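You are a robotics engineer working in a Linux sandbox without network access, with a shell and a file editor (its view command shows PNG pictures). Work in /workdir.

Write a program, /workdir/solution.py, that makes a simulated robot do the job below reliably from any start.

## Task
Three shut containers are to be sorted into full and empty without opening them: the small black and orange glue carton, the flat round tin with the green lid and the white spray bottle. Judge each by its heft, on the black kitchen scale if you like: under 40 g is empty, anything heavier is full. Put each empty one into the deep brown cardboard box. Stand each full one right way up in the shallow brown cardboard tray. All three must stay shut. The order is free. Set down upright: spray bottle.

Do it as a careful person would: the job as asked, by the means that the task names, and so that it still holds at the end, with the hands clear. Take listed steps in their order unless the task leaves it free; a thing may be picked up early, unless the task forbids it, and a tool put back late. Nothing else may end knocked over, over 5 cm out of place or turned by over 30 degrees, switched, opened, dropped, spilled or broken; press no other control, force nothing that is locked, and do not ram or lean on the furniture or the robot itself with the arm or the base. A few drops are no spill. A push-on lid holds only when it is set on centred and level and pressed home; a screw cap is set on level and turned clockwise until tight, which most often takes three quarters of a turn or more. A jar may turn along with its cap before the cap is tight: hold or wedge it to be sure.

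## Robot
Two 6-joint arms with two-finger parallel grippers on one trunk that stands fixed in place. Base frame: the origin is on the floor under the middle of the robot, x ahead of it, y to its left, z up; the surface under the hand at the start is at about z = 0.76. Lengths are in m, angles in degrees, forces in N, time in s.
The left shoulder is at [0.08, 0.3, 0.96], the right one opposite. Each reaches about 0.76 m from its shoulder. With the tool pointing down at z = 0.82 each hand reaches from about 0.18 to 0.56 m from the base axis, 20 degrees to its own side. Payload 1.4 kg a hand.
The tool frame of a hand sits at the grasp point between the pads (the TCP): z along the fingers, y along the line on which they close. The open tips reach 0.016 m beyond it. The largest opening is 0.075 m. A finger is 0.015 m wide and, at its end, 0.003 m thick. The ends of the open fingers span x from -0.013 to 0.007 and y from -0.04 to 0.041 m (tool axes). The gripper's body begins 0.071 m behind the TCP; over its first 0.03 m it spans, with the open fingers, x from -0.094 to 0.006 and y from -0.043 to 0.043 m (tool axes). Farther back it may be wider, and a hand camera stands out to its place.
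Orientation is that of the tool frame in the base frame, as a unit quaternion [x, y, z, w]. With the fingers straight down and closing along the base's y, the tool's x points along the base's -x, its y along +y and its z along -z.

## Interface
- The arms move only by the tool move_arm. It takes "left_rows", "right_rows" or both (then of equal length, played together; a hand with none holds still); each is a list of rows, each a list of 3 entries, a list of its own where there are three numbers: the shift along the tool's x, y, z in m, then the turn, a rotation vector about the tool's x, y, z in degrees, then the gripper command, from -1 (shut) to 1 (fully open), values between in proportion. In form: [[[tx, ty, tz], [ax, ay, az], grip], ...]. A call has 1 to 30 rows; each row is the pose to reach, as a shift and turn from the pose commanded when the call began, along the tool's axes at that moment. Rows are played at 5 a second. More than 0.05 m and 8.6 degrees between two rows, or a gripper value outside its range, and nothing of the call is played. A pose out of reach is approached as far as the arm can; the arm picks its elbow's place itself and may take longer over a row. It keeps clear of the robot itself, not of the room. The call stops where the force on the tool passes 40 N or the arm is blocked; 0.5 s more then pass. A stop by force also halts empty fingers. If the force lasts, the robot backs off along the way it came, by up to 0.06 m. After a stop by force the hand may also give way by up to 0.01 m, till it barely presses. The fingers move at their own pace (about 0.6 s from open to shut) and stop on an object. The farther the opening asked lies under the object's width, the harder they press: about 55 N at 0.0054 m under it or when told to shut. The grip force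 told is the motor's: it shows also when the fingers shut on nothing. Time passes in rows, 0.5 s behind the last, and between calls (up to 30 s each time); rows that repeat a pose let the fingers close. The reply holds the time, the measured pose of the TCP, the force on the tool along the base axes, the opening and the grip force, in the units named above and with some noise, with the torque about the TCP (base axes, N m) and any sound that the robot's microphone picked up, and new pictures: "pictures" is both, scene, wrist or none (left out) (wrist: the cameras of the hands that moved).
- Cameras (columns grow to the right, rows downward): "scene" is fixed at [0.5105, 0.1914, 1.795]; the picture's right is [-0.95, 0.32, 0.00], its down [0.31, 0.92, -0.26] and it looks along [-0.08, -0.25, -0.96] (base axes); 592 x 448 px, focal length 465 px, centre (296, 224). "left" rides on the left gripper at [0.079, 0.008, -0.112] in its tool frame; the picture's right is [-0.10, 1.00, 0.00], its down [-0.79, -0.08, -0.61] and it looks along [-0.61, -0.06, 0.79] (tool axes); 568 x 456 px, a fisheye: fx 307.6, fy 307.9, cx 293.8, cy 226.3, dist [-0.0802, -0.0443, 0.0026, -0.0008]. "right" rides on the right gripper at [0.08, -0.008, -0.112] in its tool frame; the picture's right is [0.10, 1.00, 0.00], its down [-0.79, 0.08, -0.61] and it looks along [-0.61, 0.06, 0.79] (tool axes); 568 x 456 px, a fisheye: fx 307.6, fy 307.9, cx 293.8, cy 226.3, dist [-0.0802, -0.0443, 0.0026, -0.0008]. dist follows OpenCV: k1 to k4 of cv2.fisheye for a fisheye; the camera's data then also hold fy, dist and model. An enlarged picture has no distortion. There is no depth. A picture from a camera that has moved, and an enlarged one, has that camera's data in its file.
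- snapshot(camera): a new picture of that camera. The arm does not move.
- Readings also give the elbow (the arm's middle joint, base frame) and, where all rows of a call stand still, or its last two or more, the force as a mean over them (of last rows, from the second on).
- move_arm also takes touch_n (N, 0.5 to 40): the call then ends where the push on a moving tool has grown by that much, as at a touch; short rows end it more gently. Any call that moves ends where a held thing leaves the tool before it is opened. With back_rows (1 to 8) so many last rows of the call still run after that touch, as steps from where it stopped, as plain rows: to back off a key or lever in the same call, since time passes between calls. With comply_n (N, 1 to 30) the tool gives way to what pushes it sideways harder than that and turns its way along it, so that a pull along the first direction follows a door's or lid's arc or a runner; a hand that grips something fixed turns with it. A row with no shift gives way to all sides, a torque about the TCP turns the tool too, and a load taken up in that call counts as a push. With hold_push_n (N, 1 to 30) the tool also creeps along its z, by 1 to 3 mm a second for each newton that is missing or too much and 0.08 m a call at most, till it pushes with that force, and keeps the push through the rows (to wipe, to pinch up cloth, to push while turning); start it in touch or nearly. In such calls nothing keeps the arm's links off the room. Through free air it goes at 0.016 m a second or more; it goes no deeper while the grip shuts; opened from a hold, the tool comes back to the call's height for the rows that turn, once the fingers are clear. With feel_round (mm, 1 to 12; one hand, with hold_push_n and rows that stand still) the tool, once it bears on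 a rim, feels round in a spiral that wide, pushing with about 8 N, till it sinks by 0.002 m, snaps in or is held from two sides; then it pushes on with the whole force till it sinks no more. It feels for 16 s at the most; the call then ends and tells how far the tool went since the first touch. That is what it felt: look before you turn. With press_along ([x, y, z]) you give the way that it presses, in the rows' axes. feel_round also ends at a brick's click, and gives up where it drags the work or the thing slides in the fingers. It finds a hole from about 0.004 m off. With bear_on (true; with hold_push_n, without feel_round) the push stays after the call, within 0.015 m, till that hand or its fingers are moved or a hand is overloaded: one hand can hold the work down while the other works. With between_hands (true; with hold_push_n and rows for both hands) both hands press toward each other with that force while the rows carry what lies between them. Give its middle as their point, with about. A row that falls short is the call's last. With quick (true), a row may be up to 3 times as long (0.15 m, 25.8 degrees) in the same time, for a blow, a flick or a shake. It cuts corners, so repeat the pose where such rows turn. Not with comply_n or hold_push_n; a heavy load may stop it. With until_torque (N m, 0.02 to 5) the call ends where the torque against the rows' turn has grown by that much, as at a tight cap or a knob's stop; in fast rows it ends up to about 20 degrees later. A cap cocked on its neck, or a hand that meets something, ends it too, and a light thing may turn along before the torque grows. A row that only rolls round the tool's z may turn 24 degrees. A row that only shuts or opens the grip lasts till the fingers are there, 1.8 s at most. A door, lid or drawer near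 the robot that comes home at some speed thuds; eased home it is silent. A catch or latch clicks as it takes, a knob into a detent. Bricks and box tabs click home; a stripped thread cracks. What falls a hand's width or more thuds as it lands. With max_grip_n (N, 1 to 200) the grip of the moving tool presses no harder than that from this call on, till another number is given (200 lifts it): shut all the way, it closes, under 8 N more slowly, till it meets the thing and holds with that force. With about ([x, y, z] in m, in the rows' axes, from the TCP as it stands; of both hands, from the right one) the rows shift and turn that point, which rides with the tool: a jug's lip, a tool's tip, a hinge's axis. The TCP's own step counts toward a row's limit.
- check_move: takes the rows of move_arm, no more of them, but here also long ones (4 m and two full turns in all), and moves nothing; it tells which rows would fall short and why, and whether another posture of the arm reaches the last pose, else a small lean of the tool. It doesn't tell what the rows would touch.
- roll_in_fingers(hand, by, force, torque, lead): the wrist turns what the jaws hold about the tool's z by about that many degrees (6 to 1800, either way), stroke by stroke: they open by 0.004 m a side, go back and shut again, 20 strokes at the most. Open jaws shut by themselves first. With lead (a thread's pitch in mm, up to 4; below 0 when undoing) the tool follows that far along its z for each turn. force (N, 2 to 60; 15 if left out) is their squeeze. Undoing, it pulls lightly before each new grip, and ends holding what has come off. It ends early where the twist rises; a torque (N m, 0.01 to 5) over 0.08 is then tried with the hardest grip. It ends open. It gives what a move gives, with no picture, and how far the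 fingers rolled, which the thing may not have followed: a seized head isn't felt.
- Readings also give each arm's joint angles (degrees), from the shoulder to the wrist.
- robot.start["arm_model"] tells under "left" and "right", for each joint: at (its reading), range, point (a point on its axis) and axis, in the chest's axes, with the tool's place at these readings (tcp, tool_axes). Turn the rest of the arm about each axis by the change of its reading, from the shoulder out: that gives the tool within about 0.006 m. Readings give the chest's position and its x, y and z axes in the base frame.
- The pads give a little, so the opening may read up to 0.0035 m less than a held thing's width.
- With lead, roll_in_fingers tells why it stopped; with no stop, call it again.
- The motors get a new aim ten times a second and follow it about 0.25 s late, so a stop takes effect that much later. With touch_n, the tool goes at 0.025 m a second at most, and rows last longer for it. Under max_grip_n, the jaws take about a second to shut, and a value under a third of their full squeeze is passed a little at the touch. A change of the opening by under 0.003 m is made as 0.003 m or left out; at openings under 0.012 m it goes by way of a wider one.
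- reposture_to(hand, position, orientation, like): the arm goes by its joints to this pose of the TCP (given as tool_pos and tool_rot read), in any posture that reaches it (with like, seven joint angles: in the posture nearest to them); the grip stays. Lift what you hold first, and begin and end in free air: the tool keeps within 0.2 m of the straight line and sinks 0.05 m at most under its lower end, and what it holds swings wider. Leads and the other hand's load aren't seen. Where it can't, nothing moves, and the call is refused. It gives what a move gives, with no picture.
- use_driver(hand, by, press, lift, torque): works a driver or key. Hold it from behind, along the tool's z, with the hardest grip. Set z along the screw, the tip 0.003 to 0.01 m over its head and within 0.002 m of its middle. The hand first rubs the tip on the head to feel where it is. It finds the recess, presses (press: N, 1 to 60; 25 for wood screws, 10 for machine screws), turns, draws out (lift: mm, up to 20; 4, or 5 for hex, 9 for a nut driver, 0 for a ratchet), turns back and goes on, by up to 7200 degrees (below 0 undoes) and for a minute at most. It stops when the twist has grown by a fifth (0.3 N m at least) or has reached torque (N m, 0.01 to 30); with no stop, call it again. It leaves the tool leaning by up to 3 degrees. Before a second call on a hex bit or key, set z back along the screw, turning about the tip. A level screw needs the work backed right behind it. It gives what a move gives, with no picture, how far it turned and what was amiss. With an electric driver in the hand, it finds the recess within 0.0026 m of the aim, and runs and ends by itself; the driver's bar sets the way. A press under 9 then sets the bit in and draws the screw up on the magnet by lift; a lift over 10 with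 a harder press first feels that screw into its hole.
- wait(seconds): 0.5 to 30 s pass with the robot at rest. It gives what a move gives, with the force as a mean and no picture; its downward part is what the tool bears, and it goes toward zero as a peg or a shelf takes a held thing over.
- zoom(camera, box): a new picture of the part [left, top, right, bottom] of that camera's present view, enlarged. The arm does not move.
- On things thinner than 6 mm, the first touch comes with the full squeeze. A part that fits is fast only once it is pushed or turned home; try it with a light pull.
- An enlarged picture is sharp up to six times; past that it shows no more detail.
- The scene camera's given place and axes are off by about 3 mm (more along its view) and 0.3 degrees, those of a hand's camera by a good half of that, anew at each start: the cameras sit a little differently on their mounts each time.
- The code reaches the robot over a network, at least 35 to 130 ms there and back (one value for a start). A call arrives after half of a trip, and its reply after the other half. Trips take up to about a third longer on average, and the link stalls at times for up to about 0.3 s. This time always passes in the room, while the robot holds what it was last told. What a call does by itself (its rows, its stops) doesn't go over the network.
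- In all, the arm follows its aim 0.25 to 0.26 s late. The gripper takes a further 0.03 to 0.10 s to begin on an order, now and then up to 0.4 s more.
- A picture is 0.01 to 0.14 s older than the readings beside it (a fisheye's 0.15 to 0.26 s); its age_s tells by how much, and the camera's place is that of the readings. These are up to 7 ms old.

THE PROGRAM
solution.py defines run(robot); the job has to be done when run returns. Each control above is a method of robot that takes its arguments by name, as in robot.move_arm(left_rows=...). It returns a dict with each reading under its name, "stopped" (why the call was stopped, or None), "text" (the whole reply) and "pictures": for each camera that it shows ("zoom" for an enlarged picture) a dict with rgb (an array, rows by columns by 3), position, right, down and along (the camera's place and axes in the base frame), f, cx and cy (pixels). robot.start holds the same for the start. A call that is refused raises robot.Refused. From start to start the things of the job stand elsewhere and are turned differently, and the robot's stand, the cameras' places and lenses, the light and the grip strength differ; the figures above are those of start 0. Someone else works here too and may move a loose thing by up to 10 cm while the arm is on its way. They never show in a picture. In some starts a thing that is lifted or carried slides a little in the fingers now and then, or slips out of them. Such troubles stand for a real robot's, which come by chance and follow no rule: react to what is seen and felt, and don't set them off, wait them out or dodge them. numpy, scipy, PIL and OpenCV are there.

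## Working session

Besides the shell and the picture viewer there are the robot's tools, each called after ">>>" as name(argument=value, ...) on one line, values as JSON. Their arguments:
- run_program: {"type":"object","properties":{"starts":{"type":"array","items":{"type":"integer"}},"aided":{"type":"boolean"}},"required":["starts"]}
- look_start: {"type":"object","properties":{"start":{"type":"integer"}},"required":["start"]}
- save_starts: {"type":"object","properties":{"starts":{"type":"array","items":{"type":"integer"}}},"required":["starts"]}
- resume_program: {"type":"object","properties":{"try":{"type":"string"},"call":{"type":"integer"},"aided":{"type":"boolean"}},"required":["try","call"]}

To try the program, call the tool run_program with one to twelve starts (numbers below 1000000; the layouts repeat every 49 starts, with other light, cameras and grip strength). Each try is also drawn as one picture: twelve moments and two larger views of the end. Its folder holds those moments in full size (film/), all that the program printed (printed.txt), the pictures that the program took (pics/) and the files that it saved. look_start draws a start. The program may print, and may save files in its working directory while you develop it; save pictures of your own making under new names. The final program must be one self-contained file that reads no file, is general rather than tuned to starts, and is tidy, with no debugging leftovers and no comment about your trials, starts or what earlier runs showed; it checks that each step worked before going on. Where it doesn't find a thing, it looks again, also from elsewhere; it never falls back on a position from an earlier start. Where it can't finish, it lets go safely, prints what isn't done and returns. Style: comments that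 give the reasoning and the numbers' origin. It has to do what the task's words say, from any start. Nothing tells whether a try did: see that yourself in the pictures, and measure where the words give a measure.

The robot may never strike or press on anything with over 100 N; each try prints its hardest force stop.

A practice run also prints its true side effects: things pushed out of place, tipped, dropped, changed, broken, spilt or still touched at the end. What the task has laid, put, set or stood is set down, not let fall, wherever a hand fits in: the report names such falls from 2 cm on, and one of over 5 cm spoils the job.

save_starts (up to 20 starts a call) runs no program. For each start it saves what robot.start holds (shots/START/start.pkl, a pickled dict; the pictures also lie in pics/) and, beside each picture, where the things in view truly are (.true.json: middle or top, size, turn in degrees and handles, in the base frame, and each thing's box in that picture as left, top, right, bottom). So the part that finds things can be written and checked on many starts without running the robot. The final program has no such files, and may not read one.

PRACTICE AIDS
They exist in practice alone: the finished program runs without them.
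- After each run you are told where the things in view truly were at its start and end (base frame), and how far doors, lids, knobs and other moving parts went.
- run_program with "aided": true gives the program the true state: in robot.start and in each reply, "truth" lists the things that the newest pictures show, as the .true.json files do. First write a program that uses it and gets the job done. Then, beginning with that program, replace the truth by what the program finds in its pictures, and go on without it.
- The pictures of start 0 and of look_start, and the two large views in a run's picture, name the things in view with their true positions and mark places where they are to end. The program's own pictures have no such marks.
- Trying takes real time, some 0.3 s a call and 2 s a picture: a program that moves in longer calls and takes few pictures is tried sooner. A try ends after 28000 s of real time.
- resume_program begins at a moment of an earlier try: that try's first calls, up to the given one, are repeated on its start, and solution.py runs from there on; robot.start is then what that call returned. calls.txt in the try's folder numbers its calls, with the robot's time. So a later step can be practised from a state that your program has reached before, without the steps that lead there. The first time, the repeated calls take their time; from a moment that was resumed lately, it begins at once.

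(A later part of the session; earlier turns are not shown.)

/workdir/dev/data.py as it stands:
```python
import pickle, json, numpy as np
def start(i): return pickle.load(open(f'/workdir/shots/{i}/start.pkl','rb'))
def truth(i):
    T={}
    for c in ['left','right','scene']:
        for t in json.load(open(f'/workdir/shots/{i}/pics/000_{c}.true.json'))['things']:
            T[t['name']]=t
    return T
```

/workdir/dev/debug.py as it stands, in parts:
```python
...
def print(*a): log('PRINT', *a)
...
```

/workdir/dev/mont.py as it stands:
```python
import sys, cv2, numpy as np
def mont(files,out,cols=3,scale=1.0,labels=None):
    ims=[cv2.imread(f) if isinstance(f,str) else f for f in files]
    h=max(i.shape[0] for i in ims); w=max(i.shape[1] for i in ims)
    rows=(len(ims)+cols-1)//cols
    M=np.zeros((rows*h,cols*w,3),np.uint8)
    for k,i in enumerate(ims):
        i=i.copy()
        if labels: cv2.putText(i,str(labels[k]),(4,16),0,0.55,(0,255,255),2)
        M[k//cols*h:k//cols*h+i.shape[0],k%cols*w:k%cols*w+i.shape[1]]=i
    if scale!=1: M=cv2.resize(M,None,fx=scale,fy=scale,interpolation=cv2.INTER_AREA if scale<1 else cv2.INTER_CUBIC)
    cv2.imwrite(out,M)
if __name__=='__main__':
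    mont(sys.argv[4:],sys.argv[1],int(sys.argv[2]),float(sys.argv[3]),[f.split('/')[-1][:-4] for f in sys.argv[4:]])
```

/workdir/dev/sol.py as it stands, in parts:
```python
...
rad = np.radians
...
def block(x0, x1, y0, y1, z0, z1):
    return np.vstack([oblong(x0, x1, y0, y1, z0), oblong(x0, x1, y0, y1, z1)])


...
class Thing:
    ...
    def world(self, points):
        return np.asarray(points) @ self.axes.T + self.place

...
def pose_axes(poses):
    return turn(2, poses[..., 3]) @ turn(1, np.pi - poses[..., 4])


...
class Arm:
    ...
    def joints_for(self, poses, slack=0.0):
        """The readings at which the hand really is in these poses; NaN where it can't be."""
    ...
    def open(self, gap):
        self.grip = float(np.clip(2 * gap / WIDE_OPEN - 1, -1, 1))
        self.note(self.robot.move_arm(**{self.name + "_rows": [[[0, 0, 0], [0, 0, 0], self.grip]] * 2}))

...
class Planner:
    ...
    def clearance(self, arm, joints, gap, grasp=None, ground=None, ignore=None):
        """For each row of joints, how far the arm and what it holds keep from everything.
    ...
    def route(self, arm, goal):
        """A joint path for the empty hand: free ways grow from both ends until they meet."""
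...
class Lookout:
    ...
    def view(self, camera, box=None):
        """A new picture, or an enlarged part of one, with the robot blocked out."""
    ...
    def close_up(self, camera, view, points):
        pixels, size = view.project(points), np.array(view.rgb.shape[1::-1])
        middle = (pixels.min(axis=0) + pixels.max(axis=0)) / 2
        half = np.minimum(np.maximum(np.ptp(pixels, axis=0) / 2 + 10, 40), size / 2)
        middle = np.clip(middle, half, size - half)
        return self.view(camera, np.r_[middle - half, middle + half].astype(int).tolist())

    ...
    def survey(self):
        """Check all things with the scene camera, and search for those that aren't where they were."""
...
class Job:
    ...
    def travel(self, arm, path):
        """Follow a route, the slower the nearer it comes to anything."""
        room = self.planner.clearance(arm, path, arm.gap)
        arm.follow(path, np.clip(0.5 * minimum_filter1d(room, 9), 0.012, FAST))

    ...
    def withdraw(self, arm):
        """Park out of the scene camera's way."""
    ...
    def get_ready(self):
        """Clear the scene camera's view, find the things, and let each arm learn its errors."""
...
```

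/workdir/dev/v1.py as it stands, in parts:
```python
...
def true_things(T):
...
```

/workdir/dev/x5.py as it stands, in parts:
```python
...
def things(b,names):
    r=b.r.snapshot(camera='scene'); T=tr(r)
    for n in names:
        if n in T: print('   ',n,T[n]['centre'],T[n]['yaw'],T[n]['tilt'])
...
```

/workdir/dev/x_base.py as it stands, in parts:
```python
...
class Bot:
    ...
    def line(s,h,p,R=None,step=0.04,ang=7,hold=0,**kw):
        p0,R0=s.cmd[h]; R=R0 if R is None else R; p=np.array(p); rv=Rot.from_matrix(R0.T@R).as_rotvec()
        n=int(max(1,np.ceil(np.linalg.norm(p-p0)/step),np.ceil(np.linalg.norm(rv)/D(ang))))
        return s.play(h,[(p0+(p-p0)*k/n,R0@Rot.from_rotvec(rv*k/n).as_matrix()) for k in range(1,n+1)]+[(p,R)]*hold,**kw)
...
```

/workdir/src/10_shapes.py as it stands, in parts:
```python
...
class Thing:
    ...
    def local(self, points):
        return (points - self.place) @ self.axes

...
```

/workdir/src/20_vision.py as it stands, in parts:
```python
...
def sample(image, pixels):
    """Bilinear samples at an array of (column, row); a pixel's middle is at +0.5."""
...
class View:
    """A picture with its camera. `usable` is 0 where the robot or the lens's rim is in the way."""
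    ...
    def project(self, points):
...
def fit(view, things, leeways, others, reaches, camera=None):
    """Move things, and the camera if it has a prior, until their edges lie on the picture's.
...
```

```bash
cd /workdir; grep -v creep runs/026_start0/log.txt | cut -c1-230 | sed -n 1,400p | grep -n -E "bottle|TAKE|PRINT|DELIVER" | head -60; ls runs/026_start0 | head -80
```

```text
6:[ 18  15.8 c  4]    sightings scene bottle [(1.8, [616.0, 4.0])]
9:[ 20  15.8 c  6] survey box:0.81/1.00 tray:0.88/1.00 scale:0.88/0.86 bottle:0.82/1.00 carton:0.92/1.00 tin:1.00/0.88
13:[ 20  15.8 c  6]       bottle[616.3   4.  760. ]@179 err[-3.7  4.   0. ]@-1
16:[ 22  27.1 c 10] look left None dpose [13.8  5.5 -4.8 -2.  -0.9] dthing None box:0.52/0.83 tray:0.49/0.90 scale:0.52/0.69 bottle:0.24/0.17 carton:0.72/1.00 
17:[ 24  34.0 c 10] look left None dpose [-13.5  -1.1   3.3  -0.2   3.1] dthing None tray:0.38/0.91 bottle:0.35/0.33 
18:[ 26  38.6 c 11] look left None dpose [-3.3  1.1  2.7  0.2  2.1] dthing None box:0.71/0.20 tray:0.56/0.64 bottle:0.67/0.29 carton:0.18/1.00 tin:0.51/0.78 
19:[ 30  49.5 c 15] look right None dpose [-0.3  5.7  8.5  1.7  0.9] dthing None box:0.88/0.97 tray:0.61/0.46 scale:0.53/0.22 bottle:0.45/0.20 carton:0.71/1.00 tin:0.45/1.00 
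21:[ 34  59.6 c 16] look right None dpose [-5.6 -0.5 -4.4 -0.2  1. ] dthing None box:0.70/0.85 tray:0.64/0.87 bottle:0.59/0.30 carton:0.86/1.00 tin:0.81/0.91 
22:[ 37  66.9 c 16] survey box:0.79/1.00 tray:0.89/1.00 scale:0.88/0.86 bottle:0.80/1.00 carton:0.91/1.00 tin:0.97/0.88
23:[ 37  66.9 c 16] TAKE right carton [ 401.3 -124.4  787.    92.   -10. ] gap 0.075 cost 0.2 care 1 0.01 skew 0
24:[ 40  75.5 c 17] look right carton dpose [ 2.5  2.7 -1.9 -0.3  0.2] dthing [1.7 2.7] box:0.53/0.32 tray:0.74/0.17 bottle:0.59/0.29 carton:0.95/1.00 tin:0.55/1.00 carton[ 402.9 -118.3  760. ]@92 err[-1.9  4.8  0. ]@-0
27:[ 43  80.2 c 17] look right carton dpose [-0.4  0.3 -0.4 -0.   0.2] dthing [0.7 0.4] box:0.52/0.26 tray:0.64/0.17 bottle:0.51/0.28 carton:0.99/1.00 tin:0.80/0.88 carton[ 403.6 -117.8  760. ]@92 err[-1.2  5.2  0. ]@-0
32:[ 47  90.8 c 17] DELIVER scale [ 529.7 -513.7  801.  -134.7  -10.1] height 94 care 1 0.01
33:[ 51 106.2 c 17] survey box:0.82/1.00 tray:0.89/1.00 scale:0.86/0.77 bottle:0.80/1.00 carton:0.60/0.46 tin:0.97/0.88
45:[ 63 124.9 c 18] PRINT The carton weighs 6 g.
46:[ 67 131.5 c 18] survey box:0.78/1.00 tray:0.89/1.00 scale:0.87/0.86 bottle:0.81/1.00 carton:0.74/1.00 tin:0.97/0.88
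49:[ 67 131.5 c 18] TAKE right carton [ 523.4 -517.9  805.  -135.7  -10. ] gap 0.075 cost 1.1 care 1 0.01 skew 0
58:[ 76 151.1 c 19] DELIVER box [ 525.3 -235.   786.7  -89.8   -9.9] height 108 care 1 0.01
59:[ 78 156.2 c 19] survey box:0.85/0.70 tray:0.89/1.00 scale:0.71/0.16 bottle:0.82/1.00 carton:0.73/0.36 tin:0.97/0.88
69:[ 90 178.3 c 20] survey box:0.88/1.00 tray:0.89/1.00 scale:0.84/0.86 bottle:0.79/1.00 carton:0.84/0.93 tin:0.97/0.88
72:[ 90 178.3 c 21] TAKE left bottle [ 614.9    4.  1004.9   -0.7   75. ] gap 0.075 cost 0.3 care 1 0.01 skew -180
73:[ 93 187.8 c 21] look left bottle dpose [-4.7  0.1  4.7 -0.1 -0.4] dthing [21.3  3.3] bottle:0.68/0.55 bottle[637.6   7.3 760. ]@177 err[17.6  7.3  0. ]@-3
74:[ 93 187.8 c 21] PRINT Trying again: the bottle has been moved.
75:[ 97 197.0 c 21] LOSE bottle
76:[ 98 197.0 c 22]    sightings scene bottle [(1.79, [616.0, 4.0])]
77:[ 98 197.0 c 22] survey box:0.87/1.00 tray:0.89/1.00 scale:0.85/0.86 carton:0.84/0.93 tin:0.97/0.88 bottle:0.80/1.00
78:[ 98 197.0 c 22]       bottle[616.4   3.8 760. ]@180 err[-3.6  3.8  0. ]@-0
79:[ 98 197.0 c 23] TAKE left bottle [ 614.9    3.8 1004.9   -0.3   75. ] gap 0.075 cost 0.3 care 1 0.01 skew -180
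80:[101 207.4 c 23] look left bottle dpose [-6.4 -0.7 -0.8 -0.  -0. ] dthing [18.2  3.3] bottle:0.68/0.57 bottle[634.6   7.2 760. ]@177 err[14.6  7.2  0. ]@-3
83:[104 211.9 c 23] look left bottle dpose [ 0.5 -0.3 -2.9  0.  -0.1] dthing [0.2 1.4] bottle:0.70/0.55 bottle[634.7   8.5 760. ]@176 err[14.7  8.5  0. ]@-4
88:[117 227.9 c 23] PRINT The bottle weighs about 802 g.
89:[117 227.9 c 23] DELIVER tray [ 577.1  231.8 1009.9  -43.7   74.9] height 52 care 1 0.01
90:[143 249.0 c 23] survey box:0.87/1.00 tray:0.91/0.67 scale:0.85/0.86 carton:0.85/0.93 tin:1.00/1.00 bottle:0.16/0.51
91:[143 249.0 c 23]       bottle[577.4 230.5 817.2]@136 err[20.7 -4.5 -6.8]@-3
97:[165 269.2 c 24] look left bottle dpose [ 2.  -0.7  2.   0.8  0.7] dthing [10.2 -0.1] box:0.75/0.70 scale:0.70/0.24 tin:0.85/1.00 bottle:0.73/0.54 bottle[590.1 226.7 764. ]@134 err[22.3 -8.3  0. ]@-4
98:[169 277.3 c 24] LOSE bottle
99:[170 277.3 c 25]    sightings scene bottle [(1.79, [565.0, 237.0])]
100:[170 277.3 c 25] survey box:0.86/1.00 tray:0.79/0.99 scale:0.84/0.86 carton:0.85/0.93 tin:1.00/1.00 bottle:0.83/1.00
101:[170 277.3 c 25]       bottle[564.7 236.7 764. ]@138 err[-3.1  1.7  0. ]@0
102:[170 277.3 c 25] PRINT Not done: the tin.
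calls.txt
film
film.png
log.txt
o020_scene.jpg
o022_left.jpg
o024_left.jpg
o026_left.jpg
o030_right.jpg
o032_right.jpg
o034_right.jpg
o037_scene.jpg
o040_right.jpg
o043_right.jpg
o051_scene.jpg
o052_right.jpg
o059_right.jpg
o061_right.jpg
o067_scene.jpg
o069_right.jpg
o072_right.jpg
o078_scene.jpg
o079_right.jpg
o086_right.jpg
o090_scene.jpg
o093_left.jpg
o098_scene.jpg
o101_left.jpg
o104_left.jpg
o143_scene.jpg
o165_left.jpg
o170_scene.jpg
pics
printed.txt
solution.py
```

View /workdir/runs/026_start0/o101_left.jpg

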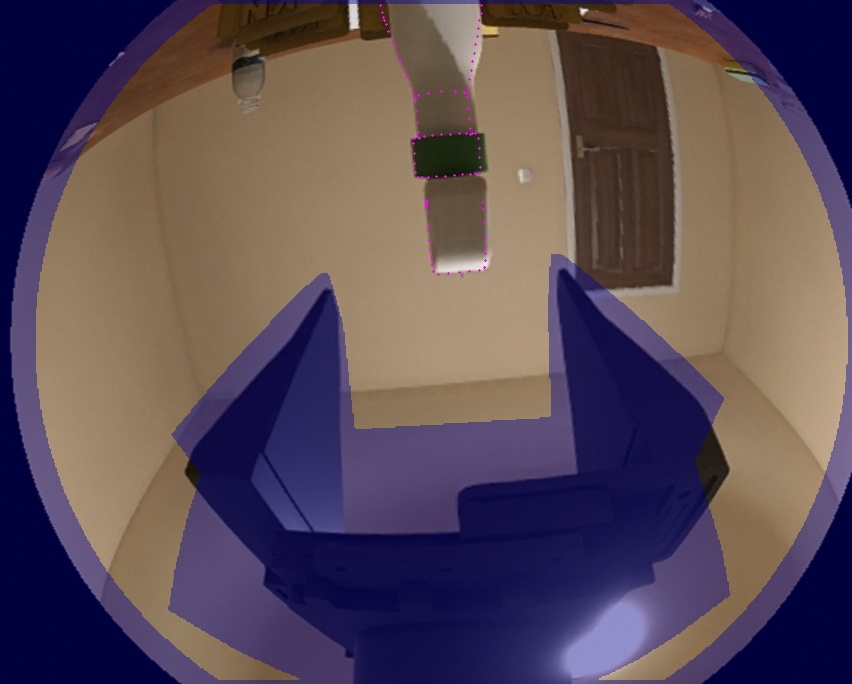

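```bash
cd /workdir; ls runs/026_start0/pics | head -80; grep -h "look .* bottle " runs/02[3-6]*/log.txt | cut -c1-200; grep -h "TAKE .* bottle" runs/026*/log.txt
```

```text
000_left.json
000_left.png
000_right.json
000_right.png
000_scene.json
000_scene.png
011_scene.json
011_scene.png
012_zoom.json
012_zoom.png
013_zoom.json
013_zoom.png
014_zoom.json
014_zoom.png
015_zoom.json
015_zoom.png
016_zoom.json
016_zoom.png
017_zoom.json
017_zoom.png
018_zoom.json
018_zoom.png
019_zoom.json
019_zoom.png
020_zoom.json
020_zoom.png
021_zoom.json
021_zoom.png
023_zoom.json
023_zoom.png
025_left.json
025_left.png
029_left.json
029_left.png
031_left.json
031_left.png
037_right.json
037_right.png
040_right.json
040_right.png
042_right.json
042_right.png
046_scene.json
046_scene.png
050_right.json
050_right.png
053_right.json
053_right.png
065_scene.json
065_scene.png
066_right.json
066_right.png
075_right.json
075_right.png
077_right.json
077_right.png
078_zoom.json
078_zoom.png
080_zoom.json
080_zoom.png
084_scene.json
084_scene.png
086_right.json
086_right.png
090_right.json
090_right.png
097_scene.json
097_scene.png
098_right.json
098_right.png
106_right.json
106_right.png
111_scene.json
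111_scene.png
115_left.json
115_left.png
119_scene.json
119_scene.png
120_zoom.json
120_zoom.png
[ 93 187.8 c 21] look left bottle dpose [-4.7  0.1  4.7 -0.1 -0.4] dthing [21.3  3.3] bottle:0.68/0.55 bottle[637.6   7.3 760. ]@177 err[17.6  7.3  0. ]@-3
[101 207.4 c 23] look left bottle dpose [-6.4 -0.7 -0.8 -0.  -0. ] dthing [18.2  3.3] bottle:0.68/0.57 bottle[634.6   7.2 760. ]@177 err[14.6  7.2  0. ]@-3
[104 211.9 c 23] look left bottle dpose [ 0.5 -0.3 -2.9  0.  -0.1] dthing [0.2 1.4] bottle:0.70/0.55 bottle[634.7   8.5 760. ]@176 err[14.7  8.5  0. ]@-4
[165 269.2 c 24] look left bottle dpose [ 2.  -0.7  2.   0.8  0.7] dthing [10.2 -0.1] box:0.75/0.70 scale:0.70/0.24 tin:0.85/1.00 bottle:0.73/0.54 bottle[590.1 226.7 764. ]@134 err[22.3 -8.3  0. ]@-4
[100 180.4 c 22] look left bottle dpose [-4.5  0.9  0.6 -0.2  0.1] dthing [12.5 -4.9] bottle:0.68/0.57 bottle[630.7 -17.6 760. ]@-180 err[ 10.7 -17.6   0. ]@0
[103 184.6 c 22] look left bottle dpose [ 3.6 -0.4 -1.8  0.1 -0.1] dthing [-9.3  3. ] bottle:0.74/0.54 bottle[621.4 -14.7 760. ]@180 err[  1.4 -14.7   0. ]@-0
[167 242.2 c 23] look left bottle dpose [-2.2  0.6  4.  -0.3 -0.1] dthing [ 4.7 -0.3] box:0.82/0.83 bottle:0.68/0.52 tin:0.91/1.00 bottle[546.9 223.6 764. ]@142 err[ -0.7 -11.2   0. ]@-1
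[154 299.4 c 27] look right bottle dpose [0.5 0.2 3.1 0.1 0.7] dthing [-0.2  2.1] bottle:0.82/0.56 bottle[641.8   8.1 760. ]@92 err[3.9 0.1 0. ]@-0
[157 303.8 c 27] look right bottle dpose [ 0.1  0.   0.  -0.   0.3] dthing [-0.5 -2.1] bottle:0.84/0.55 bottle[641.3   6.  760. ]@92 err[ 3.4 -2.   0. ]@-0
[224 368.2 c 28] look right bottle dpose [-0.7 -2.8 -5.3  0.1 -0.5] dthing [8.7 4.9] bottle:0.88/0.60 bottle[439.5 246.2 764. ]@87 err[ 5.4 -3.8  0. ]@0
[180 332.7 c 37] look left bottle dpose [-4.5 -0.1  6.2  0.  -0.5] dthing [18.1  5.2] bottle:0.70/0.54 bottle[692.4  54.9 760. ]@-162 err[21.3  6.8  0. ]@-0
[184 338.5 c 37] look left bottle dpose [-1.  -1.2 -4.9 -0.   0.1] dthing [-0.5 -1.2] bottle:0.67/0.58 bottle[692.   53.7 760. ]@-164 err[20.8  5.6  0. ]@-2
[249 398.2 c 38] look left bottle dpose [ 2.5  0.7  2.8 -0.1 -0.1] dthing [-3.8 -2.4] bottle:0.74/0.51 bottle[540.8 337.3 764. ]@-162 err[9.6 3.3 0. ]@-1
[166 315.1 c 31] look right bottle dpose [-0.2  0.5  0.2  0.7  0.8] dthing [1.9 1. ] bottle:0.67/0.58 bottle[537.3 113.2 760. ]@-95 err[-0.6  4.2  0. ]@-4
[169 319.7 c 31] look right bottle dpose [-0.4 -2.4 -3.3 -0.1  0.2] dthing [ 2.7 12.3] bottle:0.69/0.58 bottle[540.  125.5 760. ]@-90 err[ 2.1 16.5  0. ]@1
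[229 377.3 c 33] look right bottle dpose [-0.5  0.7  0.9  0.1 -0.2] dthing [ 8.6 -2.6] bottle:0.72/0.54 bottle[398.6 313.3 764. ]@-112 err[ 0.7 -1.9  0. ]@0
[ 90 178.3 c 21] TAKE left bottle [ 614.9    4.  1004.9   -0.7   75. ] gap 0.075 cost 0.3 care 1 0.01 skew -180
[ 98 197.0 c 23] TAKE left bottle [ 614.9    3.8 1004.9   -0.3   75. ] gap 0.075 cost 0.3 care 1 0.01 skew -180
[ 97 171.0 c 21] TAKE left bottle [ 616.7  -12.8 1004.9    0.6   75. ] gap 0.075 cost 0.3 care 1 0.01 skew -180
[151 289.7 c 27] TAKE right bottle [ 639.2   -2.6 1001.6   71.9   88. ] gap 0.075 cost 3.1 care 1 0.01 skew -20
[177 322.4 c 37] TAKE left bottle [ 672.9   49.1 1004.9   18.6   75. ] gap 0.075 cost 0.3 care 1 0.01 skew -180
[163 305.8 c 31] TAKE right bottle [ 535.2  111.1 1001.6   78.1   88. ] gap 0.075 cost 1.4 care 1 0.01 skew 170
```

```bash
cd /workdir; cat dev/x6.py | head -40; cat dev/v1.py | head -50; python3 - <<'E'
import sys; sys.path.insert(0,'dev')
from data import *
print(truth(0)['spray bottle'])
E
grep -h "shut gap" runs/026*/log.txt
```

```text
def run(robot):
    b=Bot(robot); T={t['name']:t for t in robot.start['truth']}
    h='right'; s=np.array(T['kitchen scale']['centre'])+[-0.035,0,0]; s[2]=0.80; R=orient(0,0)
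    b.line(h,b.cmd[h][0]+[0,0,.05]); b.grip[h]=-1; b.joint(h,ik(h,s+[0,0,.12],R)); b.line(h,s,hold=2)
    for k in list(range(0,20))+list(range(19,2,-2)):
        b.line(h,s-[0,0,.0015*k],hold=3); robot.zoom(camera=h,box=[170,0,420,170])
    b.line(h,s+[0,0,.1])
import sys,time; sys.path.insert(0,'/workdir/dev')
from sol import *
from data import start,truth
NAMES={'box':'packing box','tray':'box lid','scale':'kitchen scale','bottle':'spray bottle','carton':'glue box','tin':'tin lid'}
def true_things(T):
    out={}
    for n,m in NAMES.items():
        if m not in T: continue
        t=T[m]; yaw=rad(t['yaw']); p=np.array([*t['centre'][:2],t['foot_top_z'][0]])
        if n=='carton': p=p+turn(2,yaw)@[.007,0,0]
        if n=='bottle': p=p+turn(2,yaw)@[.003,0,0]
        if n=='scale': yaw+=np.pi/2
        if n=='tin': p[2]-=.009; yaw=0
        out[n]=Thing(n,p,yaw)
    return out
def draw(view,things,scale=2,others=None):
    im=cv2.resize(view.rgb[...,::-1],None,fx=scale,fy=scale,interpolation=cv2.INTER_CUBIC)
    for t in things:
        e,_=visible_edges(view,t,things if others is None else others)
        for u in view.project(e[:,0]): cv2.circle(im,(int(u[0]*scale),int(u[1]*scale)),1,(255,0,255),-1)
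    return im
if __name__=='__main__':
  for n in sys.argv[1].split(','):
    out=[]
    for i in range(60):
        v=View(start(i)['pictures']['scene']); TT=true_things(truth(i))
        if n not in TT: continue
        t0=time.time(); C=candidates(v,n,SHAPES[n],TABLE,(.28,.85,-.68,.55),5); good=[];bad=[]
        for s,t in C:
            f=fit(v,[t],[.01],[],[3,2,2])[0][0]; su,sh=support(v,f,[])
            ok=norm((f.place-TT[n].place)[:2])<.02 and (n=='tin' or abs(wrap((f.yaw-TT[n].yaw)*2*np.pi/f.shape.period))<.3)
            (good if ok else bad).append((round(s+su,2),round(float(s),2),round(su,2),round(sh,2)))
        out.append((i,max(good) if good else (0,),max(bad) if bad else (0,)))
    out.sort(key=lambda o:o[1][0]-o[2][0]); print(n,'time',round(time.time()-t0,2),'good pct',np.percentile([o[1][0] for o in out],[10,25,50]),'bad pct',np.percentile([o[2][0] for o in out],[50,90,100]))
    for o in out[:6]: print('  ',o[0],*[float(x) for x in o[1]],'|',*[float(x) for x in o[2]])
{'name': 'spray bottle', 'centre': [0.623, 0.0, 0.895], 'size': [0.111, 0.058, 0.27], 'yaw': 180.0, 'tilt': 0, 'foot_top_z': [0.76, 1.03], 'box': [166, 250, 248, 298]}
[ 46  88.5 c 17]    shut gap 33.1 [ 402.3 -121.7  783.    91.9  -10.1]
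[ 75 149.2 c 19]    shut gap 33.5 [ 523.2 -518.2  800.7 -135.9   -9.9]
[108 219.3 c 23]    shut gap 23.8 [ 633.5    8.6 1005.9   -4.5   74.9]
[ 51  88.4 c 17]    shut gap 32.6 [409.9  29.4 783.7  94.8  19.9]
[ 81 142.8 c 19]    shut gap 32.6 [ 525.5 -534.5  800.    28.7   19.7]
[108 193.8 c 22]    shut gap 24.0 [ 620.1  -14.  1004.8   -0.4   75. ]
[180 267.7 c 23]    shut gap 65.6 [ 596.5 -104.7  775.   -40.9   45. ]
[207 314.6 c 25]    shut gap 65.6 [ 520.2 -530.   796.4  -26.4   45. ]
[ 52 103.2 c 18]    shut gap 32.7 [438.2 -12.7 781.9  -3.1   9.8]
[ 80 154.0 c 20]    shut gap 32.7 [ 478.7 -519.6  799.6  -60.3    9.6]
[106 206.0 c 23]    shut gap 65.0 [548.2 -99.5 781.   11.9  25.1]
[133 252.8 c 25]    shut gap 65.7 [ 477.6 -520.8  796.6  -28.    25. ]
[160 310.1 c 27]    shut gap 23.9 [ 638.4   -2.  1003.1   71.4   88.2]
[ 46  90.5 c 18]    shut gap 33.3 [403.6  -2.7 782.7  97.2   9.9]
[ 89 166.9 c 25]    shut gap 32.9 [ 500.6 -453.1  801.5  -62.8    9.8]
[116 223.1 c 28]    shut gap 65.1 [595.3 -40.4 778.  -52.7  44.9]
[141 274.4 c 30]    shut gap 65.8 [418.7  -0.4 777.6  39.4  24.7]
[168 321.0 c 32]    shut gap 64.8 [ 523.5 -466.8  795.3  -19.7   44.8]
[ 45  86.9 c 17]    shut gap 33.4 [406.8   4.5 784.  110.3  20.1]
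[ 75 140.8 c 22]    shut gap 33.4 [ 528.9 -469.4  801.1   29.9   19.7]
[106 194.9 c 26]    shut gap 65.1 [595.2 -48.1 778.3  35.1  38.1]
[136 246.5 c 30]    shut gap 65.5 [ 525.5 -467.3  797.1  -19.6   25. ]
[159 294.8 c 32]    shut gap 65.1 [426.5   2.2 779.9 -39.2  25. ]
[189 347.6 c 37]    shut gap 23.9 [ 690.9   53.2 1005.8   16.    75. ]
[ 54 112.2 c 19]    shut gap 64.8 [496.3 -54.  776.9  80.1  25. ]
[ 86 162.7 c 24]    shut gap 64.8 [ 418.9 -464.3  794.9  -24.7   37.9]
[120 227.3 c 28]    shut gap 33.0 [369.7   9.9 782.1  20.6  10. ]
[148 276.7 c 29]    shut gap 32.7 [ 424.7 -465.1  798.2  -59.7   -0.1]
[172 326.1 c 31]    shut gap 24.0 [ 539.4  125.3 1001.    79.5   87.9]
```

```bash
cd /workdir; cat > dev/x7.py <<'E'

import pickle
def run(robot):
    job=Job(robot); job.get_ready(); job.lookout.survey(); P=job.planner; b=job.things['bottle']; out=[]
    T=[t for t in robot.start['truth'] if t['name']=='spray bottle'][0]
    v=job.lookout.view('scene'); c=job.lookout.close_up('scene',v,b.world(b.shape.corners)); out.append(('scene',c.rgb,c.eye,c.axes,c.focal,c.centre))
    for arm in job.arms:
        done=0
        for h in range(-90,91,30):
            for tilt in (88,75,50):
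                pose=np.r_[b.place+[0,0,.245],rad(h),rad(tilt)]; pose[:3]-=.1*pose_axes(pose)[:,2]
                q=arm.joints_for(pose)
                if P.clearance(arm,q,arm.gap)>.02:
                    path=P.route(arm,q)
                    if path is None: continue
                    job.travel(arm,path); v=job.lookout.view(arm.name)
                    c=job.lookout.close_up(arm.name,v,b.world(block(-.07,.06,-.03,.03,.17,.28)))
                    out.append((f'{arm.name}{h}_{tilt}',c.rgb,c.eye,c.axes,c.focal,c.centre)); break
        job.withdraw(arm)
    pickle.dump((T,out),open('views.pkl','wb')); print([o[0] for o in out])
E
cat dev/sol.py dev/x7.py > solution.py
```

```text
(no output)
```

>>> run_program(starts=[0,3], aided=true)

```text
start 0: the program ran to its end; ended at 124 s after 64 calls; force stops 0; side effects: none; picture: runs/027_start0/film.png
truly, at the start (base frame, m): glue box middle [0.405, -0.13, 0.773], turned 92.0 degrees; packing box middle [0.53, -0.27, 0.802], turned 90.0 degrees; needle tin middle [0.6, -0.1, 0.768], turned 90.0 degrees; carton lid top [0.587, 0.18, 0.764], turned -89.0 degrees; spray bottle middle [0.623, 0.0, 0.895], turned 180.0 degrees; glue box flap middle [0.407, -0.18, 0.777], turned to 90.0 degrees (shut 90.0, open 0.0); box lid middle [0.587, 0.18, 0.772], turned -89.0 degrees; kitchen scale middle [0.53, -0.52, 0.769], turned -90.0 degrees; kitchen scale tare button middle [0.444, -0.575, 0.779], slid to -0.0 (shut 0.0, open 0.002); tin lid middle [0.6, -0.1, 0.774], turned 90.0 degrees; mixing cup middle [0.7, 0.25, 0.781], turned 90.0 degrees; slotted base middle [0.72, -0.36, 0.763], turned 94.0 degrees; glue cap middle [0.77, 0.306, 0.771], turned -144.0 degrees; spray bottle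 trigger middle [0.659, 0.0, 0.985], turned to -0.0 degrees (shut 0.0, open 20.0); napkin holder middle [0.765, -0.125, 0.797], turned 93.0 degrees; napkin holder middle [0.765, 0.125, 0.797], turned 88.0 degrees
truly, at the end (base frame, m): glue box middle [0.405, -0.13, 0.773], turned 92.0 degrees; packing box middle [0.53, -0.27, 0.802], turned 90.0 degrees; carton lid top [0.587, 0.18, 0.764], turned -89.0 degrees; spray bottle middle [0.623, 0.0, 0.895], turned 180.0 degrees
truly, parts that move: glue box flap turns from 90 (shut) to 0 (open) degrees: 90 at the start, 90 to 90 on the way, 90 at the end; kitchen scale tare button slides from 0 (shut) to 2 (open) mm: -0 at the start, -0 to -0 on the way, -0 at the end; spray bottle trigger turns from 0 (shut) to 20 (open) degrees: -0 at the start, -0 to -0 on the way, -0 at the end
['scene', 'left-60_88', 'left-30_88', 'left0_88', 'right0_88', 'right30_88', 'right60_88']

start 3: the program ran to its end; ended at 127 s after 68 calls; force stops 0; side effects: none; picture: runs/027_start3/film.png
truly, at the start (base frame, m): glue box middle [0.434, -0.01, 0.773], turned -3.0 degrees; packing box middle [0.437, -0.289, 0.802], turned 93.0 degrees; needle tin middle [0.55, -0.1, 0.768], turned 90.0 degrees; carton lid top [0.406, 0.199, 0.764], turned 57.0 degrees; spray bottle middle [0.638, 0.005, 0.895], turned 92.0 degrees; box lid middle [0.406, 0.199, 0.772], turned 57.0 degrees; kitchen scale middle [0.48, -0.52, 0.769], turned -90.0 degrees; tin lid middle [0.55, -0.1, 0.774], turned 90.0 degrees; mixing cup middle [0.65, 0.25, 0.781], turned 90.0 degrees; kitchen scale tare button middle [0.394, -0.575, 0.779], slid to -0.0 (shut 0.0, open 0.002); slotted base middle [0.67, -0.36, 0.763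], turned 94.0 degrees; glue box flap middle [0.384, -0.008, 0.777], turned to 90.0 degrees (shut 90.0, open 0.0); glue cap middle [0.72, 0.306, 0.771], turned -144.0 degrees; napkin holder middle [0.715, 0.125, 0.797], turned 88.0 degrees; napkin holder middle [0.715, -0.125, 0.797], turned 93.0 degrees; spray bottle trigger middle [0.639, -0.032, 0.985], turned to -0.0 degrees (shut 0.0, open 20.0)
truly, at the end (base frame, m): glue box middle [0.434, -0.01, 0.773], turned -3.0 degrees; packing box middle [0.437, -0.289, 0.802], turned 93.0 degrees; carton lid top [0.406, 0.199, 0.764], turned 57.0 degrees; spray bottle middle [0.638, 0.005, 0.895], turned 92.0 degrees
truly, parts that move: kitchen scale tare button slides from 0 (shut) to 2 (open) mm: -0 at the start, -0 to -0 on the way, -0 at the end; glue box flap turns from 90 (shut) to 0 (open) degrees: 90 at the start, 90 to 90 on the way, 90 at the end; spray bottle trigger turns from 0 (shut) to 20 (open) degrees: -0 at the start, -0 to -0 on the way, -0 at the end
['scene', 'left-60_88', 'left-30_88', 'left0_88', 'right0_88', 'right30_88', 'right60_88']
```

```bash
cd /workdir; cat > dev/b1.py <<'E'
from v1 import *
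import pickle
def load():
    out=[]
    for d in ('027_start0','027_start3'):
        T,vs=pickle.load(open(f'/workdir/runs/{d}/views.pkl','rb'))
        b=true_things({'spray bottle':T})['bottle']
        for tag,rgb,eye,axes,f,c in vs:
            v=View(dict(rgb=rgb,position=eye,right=axes[:,0],down=axes[:,1],along=axes[:,2],f=f[0],fy=f[1],cx=c[0],cy=c[1]))
            out.append((d[-1]+tag,v,b))
    return out
if __name__=='__main__':
    for tag,v,b in load():
        print(tag,v.rgb.shape,v.focal,b.local(v.eye).round(3))
        im=v.rgb[...,::-1].copy()
        if 'scene' not in tag: im=im[::-1,::-1].copy()
        im=(255*(im/255.)**.7).astype(np.uint8)
        cv2.putText(im,tag,(5,20),0,.7,(0,0,255),2); cv2.imwrite(f'/tmp/b_{tag}.png',im)
E
cd dev; python3 b1.py; python3 mont.py m.png 4 0.75 /tmp/b_0scene.png /tmp/b_0left0_88.png /tmp/b_0left-30_88.png /tmp/b_0left-60_88.png /tmp/b_3scene.png /tmp/b_3left0_88.png /tmp/b_3right30_88.png /tmp/b_3right60_88.png
```

```text
0scene (448, 592, 3) [2603.6 2603.6] [ 0.11  -0.191  1.035]
0left-60_88 (568, 568, 3) [584.7 584.7] [ 0.106 -0.194  0.173]
0left-30_88 (568, 568, 3) [606.6 606.6] [ 0.187 -0.118  0.173]
0left0_88 (568, 568, 3) [646.3 646.3] [ 0.221 -0.011  0.172]
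0right0_88 (568, 568, 3) [637.2 637.2] [0.219 0.005 0.171]
0right30_88 (568, 568, 3) [599.5 599.5] [0.184 0.112 0.17 ]
0right60_88 (568, 568, 3) [593.2 593.2] [0.107 0.186 0.17 ]
3scene (448, 592, 3) [2174.4 2174.4] [-0.176  0.359  1.08 ]
3left-60_88 (568, 568, 3) [618.4 618.4] [0.19  0.091 0.174]
3left-30_88 (568, 568, 3) [595.1 595.1] [0.117 0.176 0.172]
3left0_88 (568, 568, 3) [532.4 532.4] [0.013 0.21  0.175]
3right0_88 (568, 568, 3) [547.9 547.9] [-0.004  0.212  0.173]
3right30_88 (568, 568, 3) [569.9 569.9] [-0.111  0.182  0.172]
3right60_88 (568, 568, 3) [588.9 588.9] [-0.19   0.103  0.173]
```

View /workdir/dev/m.png

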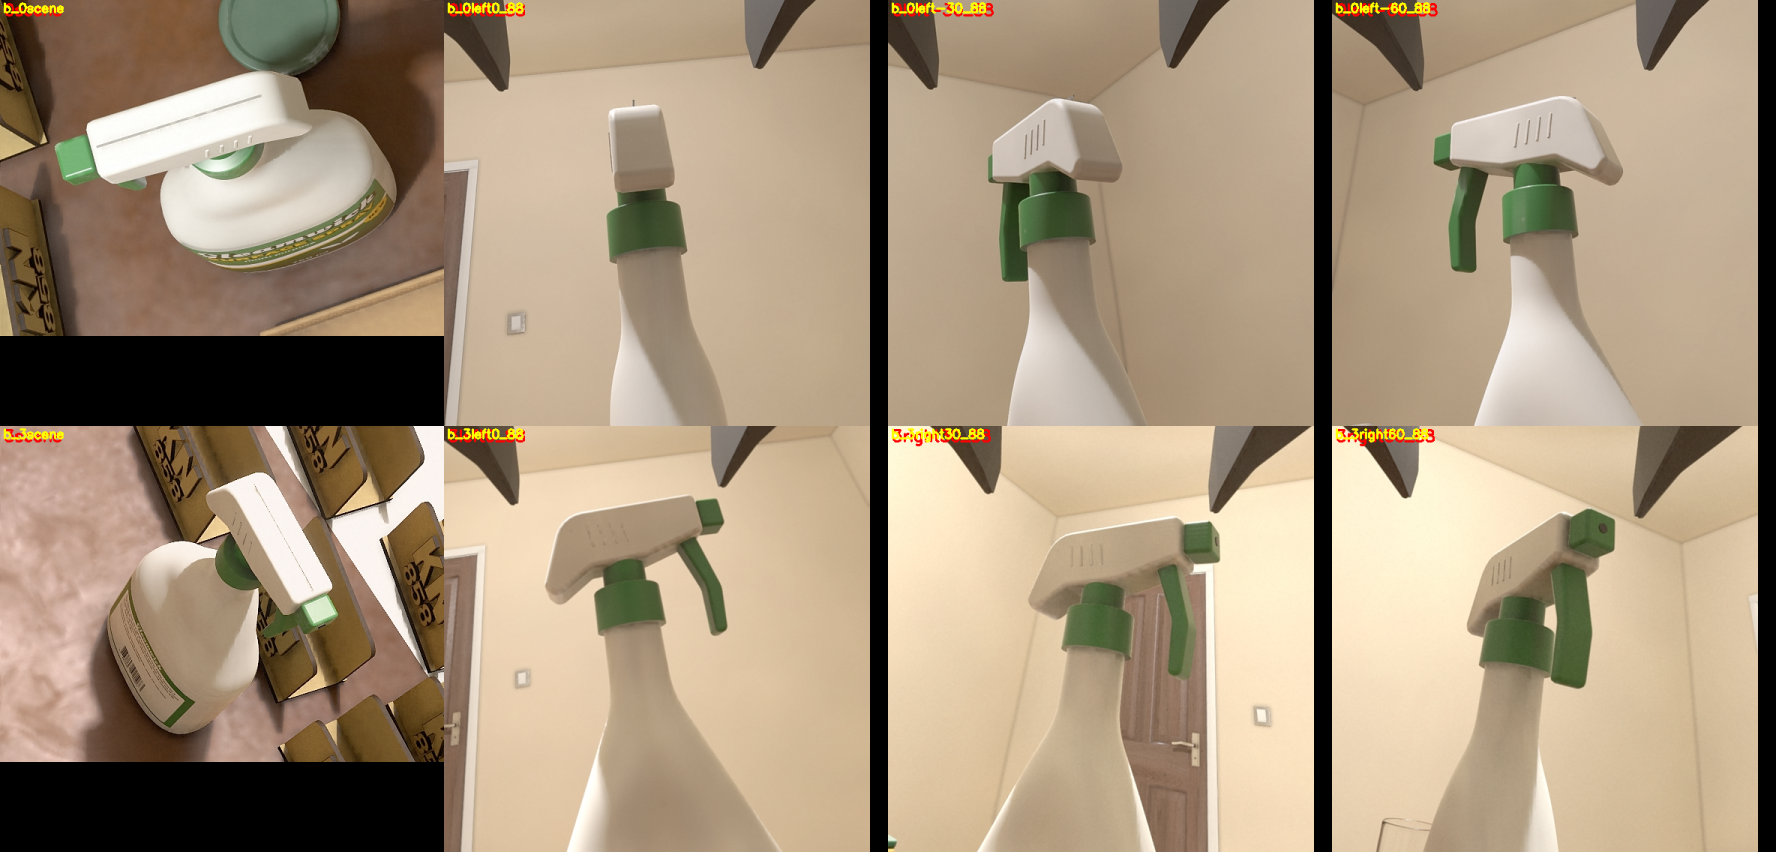

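```bash
cd /workdir/dev; cat > b2.py <<'E'
from b1 import *
V={t:(v,b) for t,v,b in load()}
ims=[]
for tag,y in (('3right0_88',.011),('3right0_88',0.0)):
    v,b=V[tag]
    b=fit(v,[b],[.0001],[],(30,20,12,8,5),(v.eye.copy(),np.diag(np.r_[[.04]*3,[.003]*3]**2),np.zeros(6)))[0][0]
    zs,xs=np.mgrid[.285:.12:-.0002,-.07:.06:.0002]
    im=sample(v.rgb[...,::-1].astype(np.float32),v.project(b.world(np.stack([xs,xs*0+y,zs],-1)))).clip(0,255).astype(np.uint8).copy()
    for x in range(-70,61,10):
        u=int((x+70)*5); cv2.line(im,(u,0),(u,900),(255,0,0),1); cv2.putText(im,str(x),(u+2,12),0,.4,(0,0,255))
    for z in range(120,281,10):
        u=int((285-z)*5); cv2.line(im,(0,u),(900,u),(255,0,0),1); cv2.putText(im,str(z),(2,u-2),0,.4,(0,0,255))
    ims.append(im)
cv2.imwrite('m.png',np.hstack(ims))
E
python3 b2.py
```

```text
(no output)
```

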